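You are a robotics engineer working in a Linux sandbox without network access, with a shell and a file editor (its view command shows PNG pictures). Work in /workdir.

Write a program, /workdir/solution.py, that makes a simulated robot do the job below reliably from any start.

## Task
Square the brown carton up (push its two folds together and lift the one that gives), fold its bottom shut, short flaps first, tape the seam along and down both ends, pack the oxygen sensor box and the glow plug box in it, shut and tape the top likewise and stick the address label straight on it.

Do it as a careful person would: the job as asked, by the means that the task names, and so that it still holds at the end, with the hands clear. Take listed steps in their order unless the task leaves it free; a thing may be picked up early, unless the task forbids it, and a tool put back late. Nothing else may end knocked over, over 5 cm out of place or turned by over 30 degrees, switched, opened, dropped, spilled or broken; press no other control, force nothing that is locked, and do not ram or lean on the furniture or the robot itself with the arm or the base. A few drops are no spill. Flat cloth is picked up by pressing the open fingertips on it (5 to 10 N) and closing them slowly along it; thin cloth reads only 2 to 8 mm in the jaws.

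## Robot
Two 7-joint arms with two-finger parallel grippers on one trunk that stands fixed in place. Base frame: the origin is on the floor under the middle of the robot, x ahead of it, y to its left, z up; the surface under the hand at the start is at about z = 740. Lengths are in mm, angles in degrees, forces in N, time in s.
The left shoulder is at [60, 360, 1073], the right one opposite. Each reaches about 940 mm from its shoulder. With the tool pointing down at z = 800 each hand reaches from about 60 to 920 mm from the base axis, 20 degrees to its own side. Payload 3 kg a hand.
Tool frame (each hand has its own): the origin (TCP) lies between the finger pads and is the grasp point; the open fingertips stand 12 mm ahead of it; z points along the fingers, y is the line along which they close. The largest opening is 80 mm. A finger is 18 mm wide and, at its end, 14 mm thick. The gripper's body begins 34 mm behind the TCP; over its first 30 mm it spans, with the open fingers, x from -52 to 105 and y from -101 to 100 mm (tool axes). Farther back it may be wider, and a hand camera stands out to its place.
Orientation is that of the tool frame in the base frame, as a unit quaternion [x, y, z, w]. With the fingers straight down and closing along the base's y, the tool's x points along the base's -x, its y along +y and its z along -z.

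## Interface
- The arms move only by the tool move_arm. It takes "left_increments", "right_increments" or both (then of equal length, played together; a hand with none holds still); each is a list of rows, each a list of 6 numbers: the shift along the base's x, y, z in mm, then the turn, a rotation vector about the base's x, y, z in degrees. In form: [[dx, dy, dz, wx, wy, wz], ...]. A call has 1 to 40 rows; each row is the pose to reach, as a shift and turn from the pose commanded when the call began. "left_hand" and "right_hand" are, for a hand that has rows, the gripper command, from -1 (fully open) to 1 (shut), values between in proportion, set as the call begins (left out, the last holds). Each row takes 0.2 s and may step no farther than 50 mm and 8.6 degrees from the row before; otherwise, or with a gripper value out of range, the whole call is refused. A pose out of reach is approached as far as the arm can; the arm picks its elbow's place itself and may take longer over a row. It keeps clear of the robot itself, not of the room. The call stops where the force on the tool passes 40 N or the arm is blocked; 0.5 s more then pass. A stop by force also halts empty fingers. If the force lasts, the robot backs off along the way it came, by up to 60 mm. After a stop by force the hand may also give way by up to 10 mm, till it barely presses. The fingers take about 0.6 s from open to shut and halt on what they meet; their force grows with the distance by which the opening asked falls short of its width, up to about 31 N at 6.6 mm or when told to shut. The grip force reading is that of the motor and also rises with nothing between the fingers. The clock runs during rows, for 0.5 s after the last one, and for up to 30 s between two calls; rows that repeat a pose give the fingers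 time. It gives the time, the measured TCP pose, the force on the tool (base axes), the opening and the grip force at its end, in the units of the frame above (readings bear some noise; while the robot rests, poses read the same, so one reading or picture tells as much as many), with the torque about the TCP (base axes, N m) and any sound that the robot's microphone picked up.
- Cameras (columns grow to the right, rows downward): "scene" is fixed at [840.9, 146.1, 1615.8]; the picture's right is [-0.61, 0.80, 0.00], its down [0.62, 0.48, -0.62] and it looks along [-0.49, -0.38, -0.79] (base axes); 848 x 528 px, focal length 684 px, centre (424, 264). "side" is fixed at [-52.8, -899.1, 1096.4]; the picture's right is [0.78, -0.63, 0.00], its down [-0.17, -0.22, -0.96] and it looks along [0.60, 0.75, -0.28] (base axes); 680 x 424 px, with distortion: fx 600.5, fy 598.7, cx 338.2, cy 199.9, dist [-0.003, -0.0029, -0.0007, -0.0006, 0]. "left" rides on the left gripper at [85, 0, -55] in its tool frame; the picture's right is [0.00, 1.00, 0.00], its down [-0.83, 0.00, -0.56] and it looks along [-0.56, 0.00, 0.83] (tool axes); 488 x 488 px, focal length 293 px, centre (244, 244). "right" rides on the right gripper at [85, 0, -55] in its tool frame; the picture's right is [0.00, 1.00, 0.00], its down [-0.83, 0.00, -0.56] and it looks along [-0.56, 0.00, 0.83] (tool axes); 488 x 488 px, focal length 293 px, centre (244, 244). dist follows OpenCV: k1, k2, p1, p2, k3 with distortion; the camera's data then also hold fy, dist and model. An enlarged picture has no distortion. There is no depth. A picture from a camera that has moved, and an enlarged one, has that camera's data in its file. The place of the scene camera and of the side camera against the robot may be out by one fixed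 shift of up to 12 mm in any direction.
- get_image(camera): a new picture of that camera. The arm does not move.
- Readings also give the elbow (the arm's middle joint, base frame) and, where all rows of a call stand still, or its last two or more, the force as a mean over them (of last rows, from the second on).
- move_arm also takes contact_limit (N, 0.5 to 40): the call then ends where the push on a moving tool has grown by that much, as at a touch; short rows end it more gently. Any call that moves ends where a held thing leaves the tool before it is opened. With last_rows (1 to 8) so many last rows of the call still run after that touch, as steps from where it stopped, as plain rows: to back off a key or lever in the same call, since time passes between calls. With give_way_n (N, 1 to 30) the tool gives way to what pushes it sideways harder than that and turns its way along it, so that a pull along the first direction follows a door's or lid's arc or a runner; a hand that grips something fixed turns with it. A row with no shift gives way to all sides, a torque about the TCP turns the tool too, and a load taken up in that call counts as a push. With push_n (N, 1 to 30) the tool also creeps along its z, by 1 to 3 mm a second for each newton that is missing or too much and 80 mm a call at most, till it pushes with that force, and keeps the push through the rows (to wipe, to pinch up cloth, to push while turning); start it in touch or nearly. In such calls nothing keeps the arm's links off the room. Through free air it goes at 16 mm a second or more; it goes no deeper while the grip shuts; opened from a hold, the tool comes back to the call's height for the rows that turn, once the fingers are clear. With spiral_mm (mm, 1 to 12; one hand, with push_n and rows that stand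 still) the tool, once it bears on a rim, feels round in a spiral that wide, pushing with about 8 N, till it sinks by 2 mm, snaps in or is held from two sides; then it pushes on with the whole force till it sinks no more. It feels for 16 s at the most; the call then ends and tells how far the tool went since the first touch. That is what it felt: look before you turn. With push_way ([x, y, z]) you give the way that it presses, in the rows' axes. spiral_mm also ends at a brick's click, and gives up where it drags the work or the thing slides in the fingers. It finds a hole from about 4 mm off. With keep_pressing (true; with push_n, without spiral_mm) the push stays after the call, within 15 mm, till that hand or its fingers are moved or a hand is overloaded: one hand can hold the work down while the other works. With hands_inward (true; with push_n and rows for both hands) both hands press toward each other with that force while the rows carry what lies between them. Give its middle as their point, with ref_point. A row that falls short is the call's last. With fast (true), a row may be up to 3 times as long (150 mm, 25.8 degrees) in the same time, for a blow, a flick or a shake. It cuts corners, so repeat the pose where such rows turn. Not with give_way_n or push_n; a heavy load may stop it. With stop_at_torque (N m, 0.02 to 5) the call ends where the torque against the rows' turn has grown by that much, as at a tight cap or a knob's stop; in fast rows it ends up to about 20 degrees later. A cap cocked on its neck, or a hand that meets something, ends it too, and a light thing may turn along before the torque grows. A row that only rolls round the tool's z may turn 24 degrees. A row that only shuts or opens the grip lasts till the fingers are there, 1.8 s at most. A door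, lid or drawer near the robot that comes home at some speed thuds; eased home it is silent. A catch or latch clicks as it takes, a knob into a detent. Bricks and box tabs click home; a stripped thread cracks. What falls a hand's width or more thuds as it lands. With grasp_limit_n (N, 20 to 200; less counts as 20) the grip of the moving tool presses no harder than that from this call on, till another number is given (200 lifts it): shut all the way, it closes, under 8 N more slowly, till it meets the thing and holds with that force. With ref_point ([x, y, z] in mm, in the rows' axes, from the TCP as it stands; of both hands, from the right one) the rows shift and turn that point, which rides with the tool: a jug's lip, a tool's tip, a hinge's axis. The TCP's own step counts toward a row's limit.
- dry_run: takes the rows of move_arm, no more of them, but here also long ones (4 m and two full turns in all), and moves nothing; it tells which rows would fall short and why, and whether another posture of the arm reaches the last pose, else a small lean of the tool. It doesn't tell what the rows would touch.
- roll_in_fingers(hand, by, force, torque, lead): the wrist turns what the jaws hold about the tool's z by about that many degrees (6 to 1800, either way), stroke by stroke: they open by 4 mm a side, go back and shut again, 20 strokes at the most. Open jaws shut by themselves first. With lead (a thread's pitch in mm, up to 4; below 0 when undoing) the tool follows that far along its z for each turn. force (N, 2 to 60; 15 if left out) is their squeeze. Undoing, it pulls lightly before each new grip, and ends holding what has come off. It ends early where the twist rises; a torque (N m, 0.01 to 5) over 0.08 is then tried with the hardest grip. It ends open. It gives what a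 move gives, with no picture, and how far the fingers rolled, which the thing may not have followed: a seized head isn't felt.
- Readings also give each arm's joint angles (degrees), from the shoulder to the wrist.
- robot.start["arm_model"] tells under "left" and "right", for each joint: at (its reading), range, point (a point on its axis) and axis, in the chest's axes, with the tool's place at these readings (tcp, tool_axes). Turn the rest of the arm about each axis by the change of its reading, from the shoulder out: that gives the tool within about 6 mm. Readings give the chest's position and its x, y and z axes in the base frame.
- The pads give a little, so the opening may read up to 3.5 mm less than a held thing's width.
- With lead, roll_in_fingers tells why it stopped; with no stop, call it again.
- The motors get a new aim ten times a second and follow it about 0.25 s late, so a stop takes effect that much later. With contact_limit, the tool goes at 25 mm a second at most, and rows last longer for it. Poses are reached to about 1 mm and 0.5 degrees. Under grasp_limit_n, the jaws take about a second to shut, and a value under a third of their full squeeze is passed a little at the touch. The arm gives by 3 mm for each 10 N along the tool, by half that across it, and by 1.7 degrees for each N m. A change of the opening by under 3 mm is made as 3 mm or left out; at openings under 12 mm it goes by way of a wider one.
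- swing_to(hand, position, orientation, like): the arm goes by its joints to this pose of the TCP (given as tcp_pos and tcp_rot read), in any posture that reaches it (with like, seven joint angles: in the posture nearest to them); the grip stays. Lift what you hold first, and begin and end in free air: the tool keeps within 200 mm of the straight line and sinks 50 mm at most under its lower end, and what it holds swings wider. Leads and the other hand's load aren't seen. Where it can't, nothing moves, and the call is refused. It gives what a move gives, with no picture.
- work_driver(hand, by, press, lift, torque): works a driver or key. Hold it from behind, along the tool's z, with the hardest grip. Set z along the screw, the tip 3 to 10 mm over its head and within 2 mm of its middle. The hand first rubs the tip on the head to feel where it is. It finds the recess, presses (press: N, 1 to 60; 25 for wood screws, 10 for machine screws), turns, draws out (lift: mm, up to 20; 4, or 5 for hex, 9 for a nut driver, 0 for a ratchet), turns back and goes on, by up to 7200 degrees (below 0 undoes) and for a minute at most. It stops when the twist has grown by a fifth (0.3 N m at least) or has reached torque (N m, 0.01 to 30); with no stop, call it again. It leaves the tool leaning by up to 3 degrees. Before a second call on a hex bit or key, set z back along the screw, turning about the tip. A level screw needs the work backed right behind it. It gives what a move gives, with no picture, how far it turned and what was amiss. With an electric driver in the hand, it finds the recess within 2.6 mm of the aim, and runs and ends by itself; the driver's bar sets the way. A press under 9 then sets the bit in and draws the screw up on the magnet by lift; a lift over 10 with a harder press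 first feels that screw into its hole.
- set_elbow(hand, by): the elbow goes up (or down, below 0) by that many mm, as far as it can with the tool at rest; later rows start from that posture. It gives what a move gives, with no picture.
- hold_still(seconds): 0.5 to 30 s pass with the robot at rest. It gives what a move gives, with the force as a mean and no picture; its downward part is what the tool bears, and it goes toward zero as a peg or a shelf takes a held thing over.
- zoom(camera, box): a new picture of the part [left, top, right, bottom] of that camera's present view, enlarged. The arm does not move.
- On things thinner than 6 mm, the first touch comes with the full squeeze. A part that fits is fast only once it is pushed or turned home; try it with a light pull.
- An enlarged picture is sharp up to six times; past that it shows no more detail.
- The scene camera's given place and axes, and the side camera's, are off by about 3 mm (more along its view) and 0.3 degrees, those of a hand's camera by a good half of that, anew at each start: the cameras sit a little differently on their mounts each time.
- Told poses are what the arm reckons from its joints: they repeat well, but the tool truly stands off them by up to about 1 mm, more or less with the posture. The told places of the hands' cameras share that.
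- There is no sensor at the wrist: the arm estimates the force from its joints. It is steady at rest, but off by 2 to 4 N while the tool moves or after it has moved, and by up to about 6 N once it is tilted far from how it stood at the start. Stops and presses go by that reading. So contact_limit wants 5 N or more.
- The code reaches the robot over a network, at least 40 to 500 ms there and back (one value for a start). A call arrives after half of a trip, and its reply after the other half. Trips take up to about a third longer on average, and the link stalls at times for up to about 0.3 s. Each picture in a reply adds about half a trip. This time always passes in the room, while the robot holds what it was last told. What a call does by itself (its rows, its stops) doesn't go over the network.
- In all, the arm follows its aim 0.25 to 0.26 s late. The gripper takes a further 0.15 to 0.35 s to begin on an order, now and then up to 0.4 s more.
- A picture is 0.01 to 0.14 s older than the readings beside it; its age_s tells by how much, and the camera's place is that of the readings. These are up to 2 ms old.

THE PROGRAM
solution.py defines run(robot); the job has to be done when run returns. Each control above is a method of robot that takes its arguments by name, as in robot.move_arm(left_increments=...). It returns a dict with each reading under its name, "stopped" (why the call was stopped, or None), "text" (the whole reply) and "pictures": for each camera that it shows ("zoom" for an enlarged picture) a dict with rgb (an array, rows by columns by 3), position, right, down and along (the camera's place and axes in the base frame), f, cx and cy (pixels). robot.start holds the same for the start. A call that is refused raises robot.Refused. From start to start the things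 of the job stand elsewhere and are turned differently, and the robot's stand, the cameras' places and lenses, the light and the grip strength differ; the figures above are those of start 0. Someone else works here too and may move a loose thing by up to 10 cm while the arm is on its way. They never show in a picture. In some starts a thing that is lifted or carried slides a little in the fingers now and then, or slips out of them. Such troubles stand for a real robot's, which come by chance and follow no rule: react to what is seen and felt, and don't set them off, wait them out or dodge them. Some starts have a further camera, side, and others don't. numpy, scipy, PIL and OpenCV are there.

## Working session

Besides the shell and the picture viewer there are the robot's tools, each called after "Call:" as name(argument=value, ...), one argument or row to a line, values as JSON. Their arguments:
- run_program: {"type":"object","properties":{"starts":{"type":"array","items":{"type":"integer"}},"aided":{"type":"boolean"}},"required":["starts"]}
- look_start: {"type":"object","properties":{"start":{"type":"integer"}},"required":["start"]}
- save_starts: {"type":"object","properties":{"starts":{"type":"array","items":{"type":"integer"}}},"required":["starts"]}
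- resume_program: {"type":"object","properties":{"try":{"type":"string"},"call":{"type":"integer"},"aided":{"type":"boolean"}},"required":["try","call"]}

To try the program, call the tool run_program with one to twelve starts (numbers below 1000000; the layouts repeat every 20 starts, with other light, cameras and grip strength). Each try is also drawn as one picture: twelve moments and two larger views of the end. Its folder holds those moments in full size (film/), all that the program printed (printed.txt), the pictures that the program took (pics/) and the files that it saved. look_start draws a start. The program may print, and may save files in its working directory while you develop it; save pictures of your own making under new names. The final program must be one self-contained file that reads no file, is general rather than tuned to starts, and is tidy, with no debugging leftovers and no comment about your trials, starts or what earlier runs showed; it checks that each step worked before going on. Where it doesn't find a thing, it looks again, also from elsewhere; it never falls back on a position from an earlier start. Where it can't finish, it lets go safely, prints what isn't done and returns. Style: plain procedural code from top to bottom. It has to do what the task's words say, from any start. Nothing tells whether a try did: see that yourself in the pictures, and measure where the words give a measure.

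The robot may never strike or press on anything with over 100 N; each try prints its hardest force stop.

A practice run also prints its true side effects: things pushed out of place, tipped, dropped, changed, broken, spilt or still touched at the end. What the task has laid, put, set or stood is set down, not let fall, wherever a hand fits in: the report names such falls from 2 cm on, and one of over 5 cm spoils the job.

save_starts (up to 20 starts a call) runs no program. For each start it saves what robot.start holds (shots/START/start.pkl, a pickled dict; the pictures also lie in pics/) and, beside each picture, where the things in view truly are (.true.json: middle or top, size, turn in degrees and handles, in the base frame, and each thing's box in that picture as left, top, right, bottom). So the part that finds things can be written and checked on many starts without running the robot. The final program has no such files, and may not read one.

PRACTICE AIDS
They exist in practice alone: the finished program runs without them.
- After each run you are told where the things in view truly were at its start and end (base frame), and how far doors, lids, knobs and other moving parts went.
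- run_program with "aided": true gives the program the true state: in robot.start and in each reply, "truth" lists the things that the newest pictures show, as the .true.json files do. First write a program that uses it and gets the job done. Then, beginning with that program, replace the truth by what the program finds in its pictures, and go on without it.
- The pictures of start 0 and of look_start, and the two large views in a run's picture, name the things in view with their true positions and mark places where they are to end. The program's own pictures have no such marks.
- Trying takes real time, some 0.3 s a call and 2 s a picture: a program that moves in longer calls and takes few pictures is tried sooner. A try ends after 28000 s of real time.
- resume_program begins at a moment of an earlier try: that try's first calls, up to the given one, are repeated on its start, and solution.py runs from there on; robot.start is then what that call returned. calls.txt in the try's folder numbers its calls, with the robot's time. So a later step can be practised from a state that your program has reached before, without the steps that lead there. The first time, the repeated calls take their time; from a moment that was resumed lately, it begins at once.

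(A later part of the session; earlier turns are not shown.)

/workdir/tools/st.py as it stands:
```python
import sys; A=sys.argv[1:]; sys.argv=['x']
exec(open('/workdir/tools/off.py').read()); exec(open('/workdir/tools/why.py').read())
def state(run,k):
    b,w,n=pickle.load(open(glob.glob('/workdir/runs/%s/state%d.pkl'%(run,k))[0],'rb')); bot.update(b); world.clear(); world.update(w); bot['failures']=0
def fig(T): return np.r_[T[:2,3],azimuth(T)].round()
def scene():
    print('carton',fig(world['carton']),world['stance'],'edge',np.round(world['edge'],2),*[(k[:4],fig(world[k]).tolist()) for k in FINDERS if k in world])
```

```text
truly, at the end (base frame, mm): brown carton middle [419.0, -234.0, 792.0], turned 46.0 degrees; oxygen sensor box middle [490.0, -299.0, 764.0], turned 136.0 degrees; brown carton inside top [482.0, -295.0, 748.0], turned 46.0 degrees; glow plug box middle [487.0, -297.0, 801.0], turned 135.0 degrees; address label middle [510.0, -323.0, 845.0], turned -44.0 degrees; brown carton left top flap middle [427.0, -351.0, 834.0], turned to 97.5 degrees (shut 90.0, open 0.0); brown carton back top flap middle [514.0, -325.0, 843.0], turned to 90.6 degrees (shut 90.0, open 0.0); red tape gun middle [463.0, -540.0, 769.0], turned 15.0 degrees; brown carton front top flap middle [450.0, -265.0, 843.0], turned to 90.6 degrees (shut 90.0, open 0.0); brown carton left wall middle [397.0, -382.0, 792.0], turned to 89.5 degrees (shut 90.0, open 0.0); brown carton back wall middle [545.0, -355.0, 792.0], turned to 90.5 degrees (shut 90.0, open 0.0)
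truly, parts that move: brown carton back top flap turns from 90 (shut) to 0 (open) degrees: 0 at the start, -11.7 to 90.6 on the way, 90.6 at the end; brown carton back wall turns from 90 (shut) to 0 (open) degrees: 178 at the start, 45 to 178 on the way, 90.5 at the end; brown carton right top flap turns from 90 (shut) to 0 (open) degrees: -0 at the start, -0 to 172 on the way, 97.3 at the end; brown carton right wall turns from 90 (shut) to 0 (open) degrees: 2 at the start, 2 to 135 on the way, 89.5 at the end; brown carton front top flap turns from 90 (shut) to 0 (open) degrees: 0 at the start, -11.8 to 90.7 on the way, 90.6 at the end; brown carton left top flap turns from 90 (shut) to 0 (open) degrees: 0 at the start, 0 to 172 on the way, 97.5 at the end; brown carton left wall turns from 90 (shut) to 0 (open) degrees: 2 at the start, 2 to 135 on the way, 89.5 at the end; brown carton back bottom flap turns from 90 (shut) to 0 (open) degrees: 0 at the start, -12 to 90.7 on the way, 90.2 at the end
solution.py:943: RuntimeWarning: overflow encountered in multiply
  from_red = cv2.distanceTransform((~colours['red']).astype(np.uint8), cv2.DIST_L2, 3) * scale
the label lies 1 degrees off straight
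the carton is packed, taped and labelled

start 127: the program ran to its end; ended at 1742 s after 691 calls; force stops 0; side effects: none; picture: runs/145_start127/film.png
truly, at the start (base frame, mm): brown carton middle [370.0, -265.0, 742.0], turned -90.0 degrees; oxygen sensor box middle [257.0, 59.0, 760.0], turned 92.0 degrees; brown carton inside top [325.0, -265.0, 828.0], turned -90.0 degrees; glow plug box middle [378.0, 84.0, 757.0], turned 116.0 degrees; address label middle [485.0, -10.0, 815.0], turned -90.0 degrees; label feeder middle [511.0, -10.0, 777.0], turned -90.0 degrees; brown carton back top flap middle [464.0, -435.0, 752.0], turned to 0.0 degrees (shut 90.0, open 0.0); brown carton right top flap middle [460.0, -470.0, 745.0], turned to -0.0 degrees (shut 90.0, open 0.0); brown carton back wall middle [370.0, -435.0, 752.0], turned to 178.0 degrees (shut 90.0, open 0.0); brown carton right wall middle [370.0, -470.0, 745.0], turned to 2.0 degrees (shut 90.0, open 0.0); brown carton back bottom flap middle [276.0, -435.0, 752.0], turned to 0.0 degrees (shut 90.0, open 0.0); brown carton front top flap middle [464.0, -265.0, 742.0], turned to 0.0 degrees (shut 90.0, open 0.0); brown carton right bottom flap middle [280.0, -470.0, 745.0], turned to -0.0 degrees (shut 90.0, open 0.0); red tape gun middle [384.0, -686.0, 769.0], turned 10.0 degrees; brown carton left top flap middle [460.0, -230.0, 749.0], turned to 0.0 degrees (shut 90.0, open 0.0); leaflet middle [769.0, -350.0, 873.0], turned -90.0 degrees
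truly, at the end (base frame, mm): brown carton middle [459.0, -207.0, 792.0], turned 31.0 degrees; oxygen sensor box middle [499.0, -287.0, 764.0], turned 120.0 degrees; brown carton inside top [503.0, -282.0, 748.0], turned 31.0 degrees; glow plug box middle [496.0, -277.0, 801.0], turned -59.0 degrees; address label middle [523.0, -321.0, 845.0], turned -62.0 degrees; brown carton back top flap middle [521.0, -322.0, 843.0], turned to 90.4 degrees (shut 90.0, open 0.0); brown carton left top flap middle [434.0, -325.0, 834.0], turned to 97.3 degrees (shut 90.0, open 0.0); brown carton back wall middle [543.0, -359.0, 792.0], turned to 88.3 degrees (shut 90.0, open 0.0)
truly, parts that move: brown carton back top flap turns from 90 (shut) to 0 (open) degrees: 0 at the start, -12.5 to 90.5 on the way, 90.4 at the end; brown carton right top flap turns from 90 (shut) to 0 (open) degrees: -0 at the start, -0.1 to 172 on the way, 97.2 at the end; brown carton back wall turns from 90 (shut) to 0 (open) degrees: 178 at the start, 45 to 178 on the way, 88.3 at the end; brown carton right wall turns from 90 (shut) to 0 (open) degrees: 2 at the start, 2 to 135 on the way, 91.7 at the end; brown carton back bottom flap turns from 90 (shut) to 0 (open) degrees: 0 at the start, -12.2 to 90.5 on the way, 90 at the end; brown carton front top flap turns from 90 (shut) to 0 (open) degrees: 0 at the start, -12.6 to 90.5 on the way, 90.4 at the end; brown carton right bottom flap turns from 90 (shut) to 0 (open) degrees: -0 at the start, -0 to 172 on the way, 93.1 at the end; brown carton left top flap turns from 90 (shut) to 0 (open) degrees: 0 at the start, 0 to 172 on the way, 97.3 at the end
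trouble: stopped in row 4 (left hand): the held thing left the tool; the commanded pose is now the measured one
trouble: stopped in row 4 (left hand): the held thing left the tool; the commanded pose is now the measured one
trouble: stopped (left hand): the held thing left the tool; the commanded pose is now the measured one
trouble: stopped in row 5 (left hand): the held thing left the tool; the commanded pose is now the measured one
the label lies 2 degrees off straight
the carton is packed, taped and labelled

start 128: the program ran to its end; ended at 1511 s after 527 calls; force stops 0; side effects: none; picture: runs/145_start128/film.png
truly, at the start (base frame, mm): brown carton middle [475.0, -160.0, 742.0], turned -98.0 degrees; oxygen sensor box middle [307.0, 109.0, 760.0], turned -113.0 degrees; brown carton inside top [431.0, -153.0, 828.0], turned -98.0 degrees; glow plug box middle [407.0, 258.0, 757.0], turned 89.0 degrees; address label middle [488.0, 201.0, 815.0], turned -87.0 degrees; brown carton front top flap middle [568.0, -173.0, 742.0], turned to 0.0 degrees (shut 90.0, open 0.0); brown carton left top flap middle [569.0, -138.0, 749.0], turned to 0.0 degrees (shut 90.0, open 0.0); brown carton left wall middle [480.0, -125.0, 749.0], turned to 2.0 degrees (shut 90.0, open 0.0); brown carton back wall middle [451.0, -328.0, 752.0], turned to 178.0 degrees (shut 90.0, open 0.0); brown carton back top flap middle [544.0, -341.0, 752.0], turned to 0.0 degrees (shut 90.0, open 0.0); leaflet middle [725.0, -158.0, 873.0], turned -93.0 degrees; label feeder middle [514.0, 202.0, 777.0], turned -87.0 degrees; brown carton right top flap middle [535.0, -376.0, 745.0], turned to -0.0 degrees (shut 90.0, open 0.0); brown carton right wall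 middle [446.0, -363.0, 745.0], turned to 2.0 degrees (shut 90.0, open 0.0); brown carton front bottom flap middle [382.0, -146.0, 742.0], turned to 0.0 degrees (shut 90.0, open 0.0); brown carton left bottom flap middle [391.0, -112.0, 749.0], turned to 0.0 degrees (shut 90.0, open 0.0)
truly, at the end (base frame, mm): brown carton middle [385.0, -173.0, 792.0], turned 58.0 degrees; oxygen sensor box middle [466.0, -224.0, 764.0], turned -33.0 degrees; brown carton inside top [458.0, -219.0, 748.0], turned 58.0 degrees; glow plug box middle [461.0, -221.0, 801.0], turned 147.0 degrees; address label middle [498.0, -236.0, 845.0], turned -33.0 degrees; brown carton left top flap middle [416.0, -284.0, 833.0], turned to 98.2 degrees (shut 90.0, open 0.0); red tape gun middle [390.0, -567.0, 769.0], turned 33.0 degrees
truly, parts that move: brown carton front top flap turns from 90 (shut) to 0 (open) degrees: 0 at the start, -12.1 to 90.6 on the way, 90.6 at the end; brown carton left top flap turns from 90 (shut) to 0 (open) degrees: 0 at the start, 0 to 172 on the way, 98.2 at the end; brown carton left wall turns from 90 (shut) to 0 (open) degrees: 2 at the start, 2 to 135 on the way, 89.1 at the end; brown carton back wall turns from 90 (shut) to 0 (open) degrees: 178 at the start, 45 to 178 on the way, 90.9 at the end; brown carton back top flap turns from 90 (shut) to 0 (open) degrees: 0 at the start, -12.4 to 90.6 on the way, 90.6 at the end; brown carton right top flap turns from 90 (shut) to 0 (open) degrees: -0 at the start, -0.1 to 172 on the way, 97.7 at the end; brown carton right wall turns from 90 (shut) to 0 (open) degrees: 2 at the start, 2 to 135 on the way, 89.1 at the end; brown carton front bottom flap turns from 90 (shut) to 0 (open) degrees: 0 at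 the start, -12 to 90.7 on the way, 90.1 at the end
the label lies 0 degrees off straight
the carton is packed, taped and labelled

start 130: the program ran to its end; ended at 1415 s after 512 calls; force stops 0; side effects: none; picture: runs/145_start130/film.png
truly, at the start (base frame, mm): brown carton middle [447.0, -186.0, 742.0], turned -67.0 degrees; oxygen sensor box middle [509.0, 26.0, 760.0], turned -41.0 degrees; brown carton inside top [406.0, -203.0, 828.0], turned -67.0 degrees; glow plug box middle [555.0, 184.0, 757.0], turned -22.0 degrees; address label middle [698.0, -22.0, 815.0], turned -112.0 degrees; brown carton back wall middle [515.0, -342.0, 752.0], turned to 178.0 degrees (shut 90.0, open 0.0); brown carton right wall middle [529.0, -374.0, 745.0], turned to 2.0 degrees (shut 90.0, open 0.0); brown carton back top flap middle [601.0, -304.0, 752.0], turned to 0.0 degrees (shut 90.0, open 0.0); brown carton right top flap middle [611.0, -338.0, 745.0], turned to -0.0 degrees (shut 90.0, open 0.0); brown carton back bottom flap middle [429.0, -379.0, 752.0], turned to 0.0 degrees (shut 90.0, open 0.0); brown carton right bottom flap middle [446.0, -410.0, 745.0], turned to -0.0 degrees (shut 90.0, open 0.0); label feeder middle [722.0, -32.0, 777.0], turned -112.0 degrees; brown carton left top flap middle [516.0, -118.0, 749.0], turned to 0.0 degrees (shut 90.0, open 0.0); brown carton front top flap middle [534.0, -148.0, 742.0], turned to 0.0 degrees (shut 90.0, open 0.0); red tape gun middle [532.0, -642.0, 769.0], turned 24.0 degrees; leaflet middle [869.0, -356.0, 873.0], turned -93.0 degrees
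truly, at the end (base frame, mm): brown carton middle [508.0, -163.0, 792.0], turned 27.0 degrees; oxygen sensor box middle [550.0, -247.0, 764.0], turned 117.0 degrees; brown carton inside top [547.0, -241.0, 748.0], turned 27.0 degrees; glow plug box middle [548.0, -246.0, 801.0], turned -62.0 degrees; address label middle [566.0, -278.0, 845.0], turned -63.0 degrees; brown carton back top flap middle [567.0, -280.0, 843.0], turned to 90.6 degrees (shut 90.0, open 0.0); brown carton left top flap middle [477.0, -277.0, 834.0], turned to 97.0 degrees (shut 90.0, open 0.0)
truly, parts that move: brown carton back wall turns from 90 (shut) to 0 (open) degrees: 178 at the start, 45 to 178 on the way, 89.9 at the end; brown carton right wall turns from 90 (shut) to 0 (open) degrees: 2 at the start, 2 to 135 on the way, 90.1 at the end; brown carton back top flap turns from 90 (shut) to 0 (open) degrees: 0 at the start, -12.2 to 90.7 on the way, 90.6 at the end; brown carton right top flap turns from 90 (shut) to 0 (open) degrees: -0 at the start, -0 to 172 on the way, 96.9 at the end; brown carton back bottom flap turns from 90 (shut) to 0 (open) degrees: 0 at the start, -11.8 to 90.6 on the way, 90.2 at the end; brown carton right bottom flap turns from 90 (shut) to 0 (open) degrees: -0 at the start, -0 to 172 on the way, 92.9 at the end; brown carton left top flap turns from 90 (shut) to 0 (open) degrees: 0 at the start, 0 to 172 on the way, 97 at the end; brown carton front top flap turns from 90 (shut) to 0 (open) degrees: 0 at the start, -11.9 to 90.7 on the way, 90.6 at the end
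the label lies 1 degrees off straight
the carton is packed, taped and labelled

start 132: the program ran to its end; ended at 1692 s after 571 calls; force stops 0; side effects: none; picture: runs/145_start132/film.png
truly, at the start (base frame, mm): brown carton middle [376.0, -256.0, 742.0], turned -83.0 degrees; oxygen sensor box middle [313.0, -8.0, 760.0], turned -40.0 degrees; brown carton inside top [332.0, -262.0, 828.0], turned -83.0 degrees; glow plug box middle [445.0, 140.0, 757.0], turned -141.0 degrees; address label middle [548.0, -33.0, 815.0], turned -73.0 degrees; label feeder middle [573.0, -26.0, 777.0], turned -73.0 degrees; brown carton back top flap middle [489.0, -414.0, 752.0], turned to 0.0 degrees (shut 90.0, open 0.0); brown carton right top flap middle [490.0, -449.0, 745.0], turned to -0.0 degrees (shut 90.0, open 0.0); brown carton back wall middle [396.0, -425.0, 752.0], turned to 178.0 degrees (shut 90.0, open 0.0); brown carton right wall middle [400.0, -460.0, 745.0], turned to 2.0 degrees (shut 90.0, open 0.0); leaflet middle [776.0, -371.0, 873.0], turned -90.0 degrees; red tape gun middle [470.0, -649.0, 769.0], turned 4.0 degrees; brown carton front top flap middle [469.0, -245.0, 742.0], turned to 0.0 degrees (shut 90.0, open 0.0); brown carton back bottom flap middle [303.0, -436.0, 752.0], turned to 0.0 degrees (shut 90.0, open 0.0); brown carton right bottom flap middle [311.0, -470.0, 745.0], turned to -0.0 degrees (shut 90.0, open 0.0); brown carton left top flap middle [461.0, -211.0, 749.0], turned to 0.0 degrees (shut 90.0, open 0.0)
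truly, at the end (base frame, mm): brown carton middle [445.0, -214.0, 792.0], turned 38.0 degrees; oxygen sensor box middle [503.0, -286.0, 763.0], turned -52.0 degrees; brown carton inside top [499.0, -282.0, 748.0], turned 38.0 degrees; glow plug box middle [495.0, -275.0, 801.0], turned 127.0 degrees; address label middle [523.0, -312.0, 845.0], turned -51.0 degrees; brown carton back top flap middle [530.0, -313.0, 843.0], turned to 90.4 degrees (shut 90.0, open 0.0); brown carton left top flap middle [437.0, -328.0, 833.0], turned to 98.3 degrees (shut 90.0, open 0.0); brown carton left wall middle [405.0, -355.0, 792.0], turned to 88.1 degrees (shut 90.0, open 0.0)
truly, parts that move: brown carton back top flap turns from 90 (shut) to 0 (open) degrees: 0 at the start, -12.2 to 90.5 on the way, 90.4 at the end; brown carton right top flap turns from 90 (shut) to 0 (open) degrees: -0 at the start, -0.1 to 172 on the way, 98.4 at the end; brown carton back wall turns from 90 (shut) to 0 (open) degrees: 178 at the start, 45 to 178 on the way, 91.9 at the end; brown carton right wall turns from 90 (shut) to 0 (open) degrees: 2 at the start, 2 to 135 on the way, 88.1 at the end; brown carton front top flap turns from 90 (shut) to 0 (open) degrees: 0 at the start, -13.4 to 90.5 on the way, 90.5 at the end; brown carton back bottom flap turns from 90 (shut) to 0 (open) degrees: 0 at the start, -11.9 to 90.6 on the way, 90 at the end; brown carton right bottom flap turns from 90 (shut) to 0 (open) degrees: -0 at the start, -0 to 172 on the way, 93.8 at the end; brown carton left top flap turns from 90 (shut) to 0 (open) degrees: 0 at the start, 0 to 172 on the way, 98.3 at the end
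trouble: stopped (right hand): the held thing left the tool; the commanded pose is now the measured one
the label lies 1 degrees off straight
the carton is packed, taped and labelled

start 139: the program ran to its end; ended at 1457 s after 542 calls; force stops 0; side effects: none; picture: runs/145_start139/film.png
truly, at the start (base frame, mm): brown carton middle [486.0, -234.0, 742.0], turned -107.0 degrees; oxygen sensor box middle [317.0, -47.0, 760.0], turned 95.0 degrees; brown carton inside top [443.0, -221.0, 828.0], turned -107.0 degrees; glow plug box middle [367.0, 128.0, 757.0], turned -38.0 degrees; address label middle [523.0, 0.0, 815.0], turned -66.0 degrees; label feeder middle [547.0, 11.0, 777.0], turned -66.0 degrees; brown carton back wall middle [437.0, -396.0, 752.0], turned to 178.0 degrees (shut 90.0, open 0.0); brown carton back top flap middle [527.0, -424.0, 752.0], turned to 0.0 degrees (shut 90.0, open 0.0); brown carton right wall middle [426.0, -430.0, 745.0], turned to 2.0 degrees (shut 90.0, open 0.0); brown carton back bottom flap middle [347.0, -369.0, 752.0], turned to 0.0 degrees (shut 90.0, open 0.0); brown carton left wall middle [496.0, -200.0, 749.0], turned to 2.0 degrees (shut 90.0, open 0.0); brown carton right top flap middle [513.0, -456.0, 745.0], turned to -0.0 degrees (shut 90.0, open 0.0); brown carton right bottom flap middle [340.0, -404.0, 745.0], turned to -0.0 degrees (shut 90.0, open 0.0); brown carton front top flap middle [576.0, -261.0, 742.0], turned to 0.0 degrees (shut 90.0, open 0.0); brown carton front bottom flap middle [396.0, -207.0, 742.0], turned to 0.0 degrees (shut 90.0, open 0.0); brown carton left top flap middle [582.0, -226.0, 749.0], turned to 0.0 degrees (shut 90.0, open 0.0)
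truly, at the end (base frame, mm): brown carton middle [506.0, -144.0, 792.0], turned 30.0 degrees; oxygen sensor box middle [547.0, -211.0, 764.0], turned -60.0 degrees; brown carton inside top [549.0, -219.0, 748.0], turned 30.0 degrees; glow plug box middle [547.0, -212.0, 801.0], turned 121.0 degrees; address label middle [569.0, -257.0, 845.0], turned -60.0 degrees
truly, parts that move: brown carton back wall turns from 90 (shut) to 0 (open) degrees: 178 at the start, 45 to 178 on the way, 90.4 at the end; brown carton back top flap turns from 90 (shut) to 0 (open) degrees: 0 at the start, -12.3 to 90.7 on the way, 90.6 at the end; brown carton right wall turns from 90 (shut) to 0 (open) degrees: 2 at the start, 2 to 135 on the way, 89.6 at the end; brown carton back bottom flap turns from 90 (shut) to 0 (open) degrees: 0 at the start, -11.7 to 90.7 on the way, 90.2 at the end; brown carton left wall turns from 90 (shut) to 0 (open) degrees: 2 at the start, 2 to 135 on the way, 89.6 at the end; brown carton right top flap turns from 90 (shut) to 0 (open) degrees: -0 at the start, -0.2 to 172 on the way, 97.4 at the end; brown carton right bottom flap turns from 90 (shut) to 0 (open) degrees: -0 at the start, -0 to 172 on the way, 93.6 at the end; brown carton front top flap turns from 90 (shut) to 0 (open) degrees: 0 at the start, -12.2 to 90.6 on the way, 90.6 at the end
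the label lies 0 degrees off straight
the carton is packed, taped and labelled

start 151: the program ran to its end; ended at 1363 s after 532 calls; force stops 0; side effects: none; picture: runs/145_start151/film.png
truly, at the start (base frame, mm): brown carton middle [528.0, -78.0, 742.0], turned -74.0 degrees; oxygen sensor box middle [412.0, 158.0, 760.0], turned -156.0 degrees; brown carton inside top [485.0, -90.0, 828.0], turned -74.0 degrees; glow plug box middle [393.0, 301.0, 757.0], turned -35.0 degrees; address label middle [589.0, 176.0, 815.0], turned -69.0 degrees; label feeder middle [613.0, 185.0, 777.0], turned -69.0 degrees; brown carton back wall middle [573.0, -242.0, 752.0], turned to 178.0 degrees (shut 90.0, open 0.0); brown carton right wall middle [583.0, -276.0, 745.0], turned to 2.0 degrees (shut 90.0, open 0.0); brown carton back bottom flap middle [483.0, -267.0, 752.0], turned to 0.0 degrees (shut 90.0, open 0.0); brown carton back top flap middle [664.0, -217.0, 752.0], turned to 0.0 degrees (shut 90.0, open 0.0); brown carton right bottom flap middle [496.0, -300.0, 745.0], turned to -0.0 degrees (shut 90.0, open 0.0); brown carton right top flap middle [669.0, -252.0, 745.0], turned to -0.0 degrees (shut 90.0, open 0.0); brown carton left wall middle [518.0, -45.0, 749.0], turned to 2.0 degrees (shut 90.0, open 0.0); brown carton front bottom flap middle [437.0, -104.0, 742.0], turned to 0.0 degrees (shut 90.0, open 0.0); brown carton front top flap middle [618.0, -53.0, 742.0], turned to 0.0 degrees (shut 90.0, open 0.0); brown carton left bottom flap middle [431.0, -69.0, 749.0], turned to 0.0 degrees (shut 90.0, open 0.0)
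truly, at the end (base frame, mm): brown carton middle [506.0, -66.0, 792.0], turned 37.0 degrees; oxygen sensor box middle [565.0, -139.0, 764.0], turned 127.0 degrees; brown carton inside top [558.0, -135.0, 748.0], turned 37.0 degrees; glow plug box middle [566.0, -138.0, 801.0], turned -53.0 degrees; address label middle [586.0, -161.0, 845.0], turned -53.0 degrees
truly, parts that move: brown carton back wall turns from 90 (shut) to 0 (open) degrees: 178 at the start, 45 to 178 on the way, 90.8 at the end; brown carton right wall turns from 90 (shut) to 0 (open) degrees: 2 at the start, 2 to 135 on the way, 89.2 at the end; brown carton back bottom flap turns from 90 (shut) to 0 (open) degrees: 0 at the start, -12.4 to 90.6 on the way, 90.1 at the end; brown carton back top flap turns from 90 (shut) to 0 (open) degrees: 0 at the start, -12.8 to 90.6 on the way, 90.5 at the end; brown carton right bottom flap turns from 90 (shut) to 0 (open) degrees: -0 at the start, -0 to 172 on the way, 91.9 at the end; brown carton right top flap turns from 90 (shut) to 0 (open) degrees: -0 at the start, -0.1 to 172 on the way, 96.6 at the end; brown carton left wall turns from 90 (shut) to 0 (open) degrees: 2 at the start, 2 to 135 on the way, 89.2 at the end; brown carton front bottom flap turns from 90 (shut) to 0 (open) degrees: 0 at the start, -12.8 to 90.6 on the way, 90.1 at the end
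the label lies 0 degrees off straight
the carton is packed, taped and labelled

start 154: the program ran to its end; ended at 1691 s after 666 calls; force stops 0; side effects: none; picture: runs/145_start154/film.png
truly, at the start (base frame, mm): brown carton middle [619.0, -207.0, 742.0], turned -78.0 degrees; oxygen sensor box middle [654.0, 48.0, 760.0], turned -149.0 degrees; brown carton inside top [576.0, -217.0, 828.0], turned -78.0 degrees; glow plug box middle [631.0, 187.0, 757.0], turned -78.0 degrees; address label middle [863.0, -1.0, 815.0], turned -91.0 degrees; brown carton back bottom flap middle [563.0, -393.0, 752.0], turned to 0.0 degrees (shut 90.0, open 0.0); brown carton back wall middle [655.0, -373.0, 752.0], turned to 178.0 degrees (shut 90.0, open 0.0); brown carton right bottom flap middle [574.0, -427.0, 745.0], turned to -0.0 degrees (shut 90.0, open 0.0); brown carton right wall middle [662.0, -408.0, 745.0], turned to 2.0 degrees (shut 90.0, open 0.0); brown carton front bottom flap middle [528.0, -227.0, 742.0], turned to 0.0 degrees (shut 90.0, open 0.0); brown carton back top flap middle [747.0, -354.0, 752.0], turned to 0.0 degrees (shut 90.0, open 0.0); brown carton left bottom flap middle [524.0, -192.0, 749.0], turned to 0.0 degrees (shut 90.0, open 0.0); brown carton right top flap middle [750.0, -389.0, 745.0], turned to -0.0 degrees (shut 90.0, open 0.0); brown carton left wall middle [612.0, -173.0, 749.0], turned to 2.0 degrees (shut 90.0, open 0.0); brown carton front top flap middle [711.0, -188.0, 742.0], turned to 0.0 degrees (shut 90.0, open 0.0); brown carton left top flap middle [700.0, -154.0, 749.0], turned to 0.0 degrees (shut 90.0, open 0.0)
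truly, at the end (base frame, mm): brown carton middle [559.0, -135.0, 792.0], turned 35.0 degrees; oxygen sensor box middle [614.0, -213.0, 764.0], turned -55.0 degrees; brown carton inside top [609.0, -206.0, 748.0], turned 35.0 degrees; glow plug box middle [606.0, -200.0, 801.0], turned 126.0 degrees; address label middle [632.0, -240.0, 845.0], turned -54.0 degrees
truly, parts that move: brown carton back bottom flap turns from 90 (shut) to 0 (open) degrees: 0 at the start, -12 to 90.6 on the way, 90.1 at the end; brown carton back wall turns from 90 (shut) to 0 (open) degrees: 178 at the start, 45 to 178 on the way, 90.7 at the end; brown carton right bottom flap turns from 90 (shut) to 0 (open) degrees: -0 at the start, -0 to 172 on the way, 92.9 at the end; brown carton right wall turns from 90 (shut) to 0 (open) degrees: 2 at the start, 2 to 135 on the way, 89.3 at the end; brown carton front bottom flap turns from 90 (shut) to 0 (open) degrees: 0 at the start, -11.9 to 90.6 on the way, 90.1 at the end; brown carton back top flap turns from 90 (shut) to 0 (open) degrees: 0 at the start, -12.4 to 90.6 on the way, 90.5 at the end; brown carton left bottom flap turns from 90 (shut) to 0 (open) degrees: 0 at the start, 0 to 172 on the way, 92.2 at the end; brown carton right top flap turns from 90 (shut) to 0 (open) degrees: -0 at the start, -0.1 to 170.9 on the way, 95.7 at the end
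trouble: stopped (right hand): the held thing left the tool; the commanded pose is now the measured one
trouble: stopped (right hand): the held thing left the tool; the commanded pose is now the measured one
trouble: stopped in row 5 (left hand): the held thing left the tool; the commanded pose is now the measured one
the label lies 0 degrees off straight
the carton is packed, taped and labelled

start 169: the program ran to its end; ended at 1514 s after 533 calls; force stops 0; side effects: none; picture: runs/145_start169/film.png
truly, at the start (base frame, mm): oxygen sensor box middle [407.0, 32.0, 760.0], turned 18.0 degrees; brown carton inside top [361.0, -188.0, 828.0], turned -69.0 degrees; glow plug box middle [496.0, 181.0, 757.0], turned 22.0 degrees; address label middle [650.0, 31.0, 815.0], turned -98.0 degrees; brown carton back top flap middle [552.0, -295.0, 752.0], turned to 0.0 degrees (shut 90.0, open 0.0); brown carton right top flap middle [561.0, -329.0, 745.0], turned to -0.0 degrees (shut 90.0, open 0.0); brown carton back wall middle [465.0, -329.0, 752.0], turned to 178.0 degrees (shut 90.0, open 0.0); brown carton right wall middle [478.0, -362.0, 745.0], turned to 2.0 degrees (shut 90.0, open 0.0); red tape gun middle [506.0, -531.0, 769.0], turned 11.0 degrees; brown carton right bottom flap middle [394.0, -395.0, 745.0], turned to -0.0 degrees (shut 90.0, open 0.0); brown carton back bottom flap middle [378.0, -364.0, 752.0], turned to 0.0 degrees (shut 90.0, open 0.0); label feeder middle [676.0, 27.0, 777.0], turned -98.0 degrees; brown carton front top flap middle [490.0, -137.0, 742.0], turned to 0.0 degrees (shut 90.0, open 0.0); brown carton left top flap middle [474.0, -106.0, 749.0], turned to 0.0 degrees (shut 90.0, open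 0.0); leaflet middle [877.0, -278.0, 873.0], turned -84.0 degrees; brown carton left wall middle [390.0, -139.0, 749.0], turned to 2.0 degrees (shut 90.0, open 0.0)
truly, at the end (base frame, mm): brown carton middle [503.0, -121.0, 792.0], turned 33.0 degrees; oxygen sensor box middle [557.0, -200.0, 764.0], turned -56.0 degrees; brown carton inside top [550.0, -194.0, 748.0], turned 33.0 degrees; glow plug box middle [555.0, -201.0, 801.0], turned -56.0 degrees; address label middle [578.0, -226.0, 844.0], turned -57.0 degrees; red tape gun middle [509.0, -531.0, 769.0], turned 12.0 degrees
truly, parts that move: brown carton back top flap turns from 90 (shut) to 0 (open) degrees: 0 at the start, -12.2 to 90.8 on the way, 90.7 at the end; brown carton right top flap turns from 90 (shut) to 0 (open) degrees: -0 at the start, -0.3 to 172 on the way, 97.9 at the end; brown carton back wall turns from 90 (shut) to 0 (open) degrees: 178 at the start, 45 to 178 on the way, 89.6 at the end; brown carton right wall turns from 90 (shut) to 0 (open) degrees: 2 at the start, 2 to 135 on the way, 90.4 at the end; brown carton right bottom flap turns from 90 (shut) to 0 (open) degrees: -0 at the start, -0 to 172 on the way, 94.1 at the end; brown carton back bottom flap turns from 90 (shut) to 0 (open) degrees: 0 at the start, -12 to 90.7 on the way, 90.2 at the end; brown carton front top flap turns from 90 (shut) to 0 (open) degrees: 0 at the start, -12.2 to 90.7 on the way, 90.6 at the end; brown carton left top flap turns from 90 (shut) to 0 (open) degrees: 0 at the start, 0 to 172 on the way, 98.8 at the end
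the label lies 0 degrees off straight
the carton is packed, taped and labelled
```

```bash
cd /workdir && python3 tools/strips.py /tmp/t.png '145_*' && python3 - <<'E'
import cv2,numpy as np,glob
T=[]
for d in sorted(glob.glob('/workdir/runs/145_*')):
    p=sorted(glob.glob(d+'/pics/*.png'))[-1]
    im=cv2.resize(cv2.imread(p)[:366],(320,240)); cv2.putText(im,d.split('start')[-1],(5,20),0,0.7,(0,0,255),2); T.append(im)
cv2.imwrite('/tmp/a.png',np.vstack([np.hstack(T[i:i+4]) for i in (0,4,8)]))
E
cmp solution.py runs/145_start121/solution.py && echo unchanged
```

```text
unchanged
```

View /tmp/t.png

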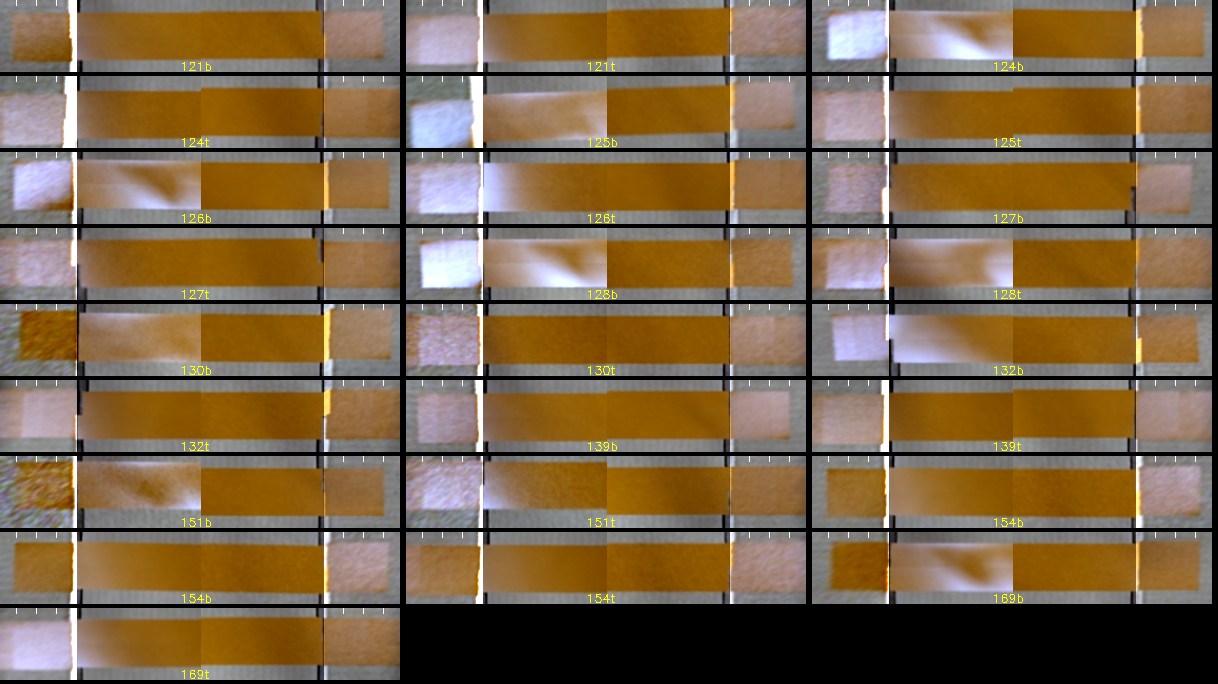

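View /tmp/a.png

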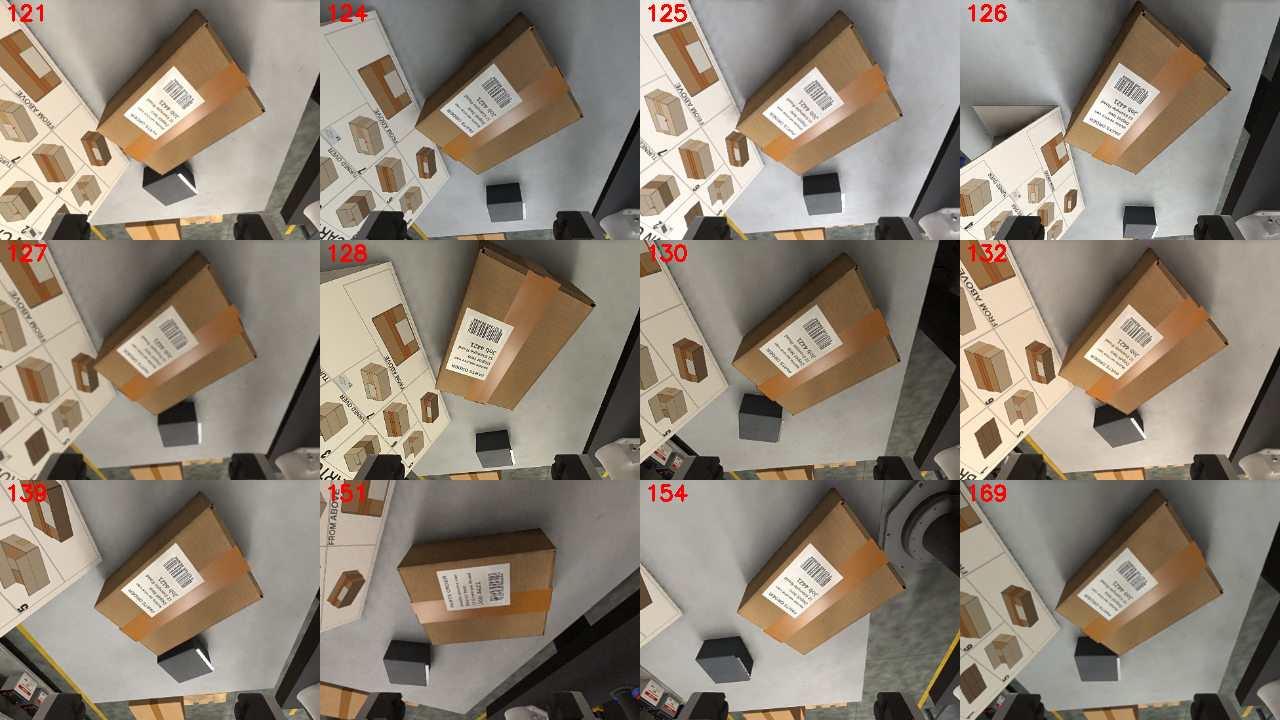

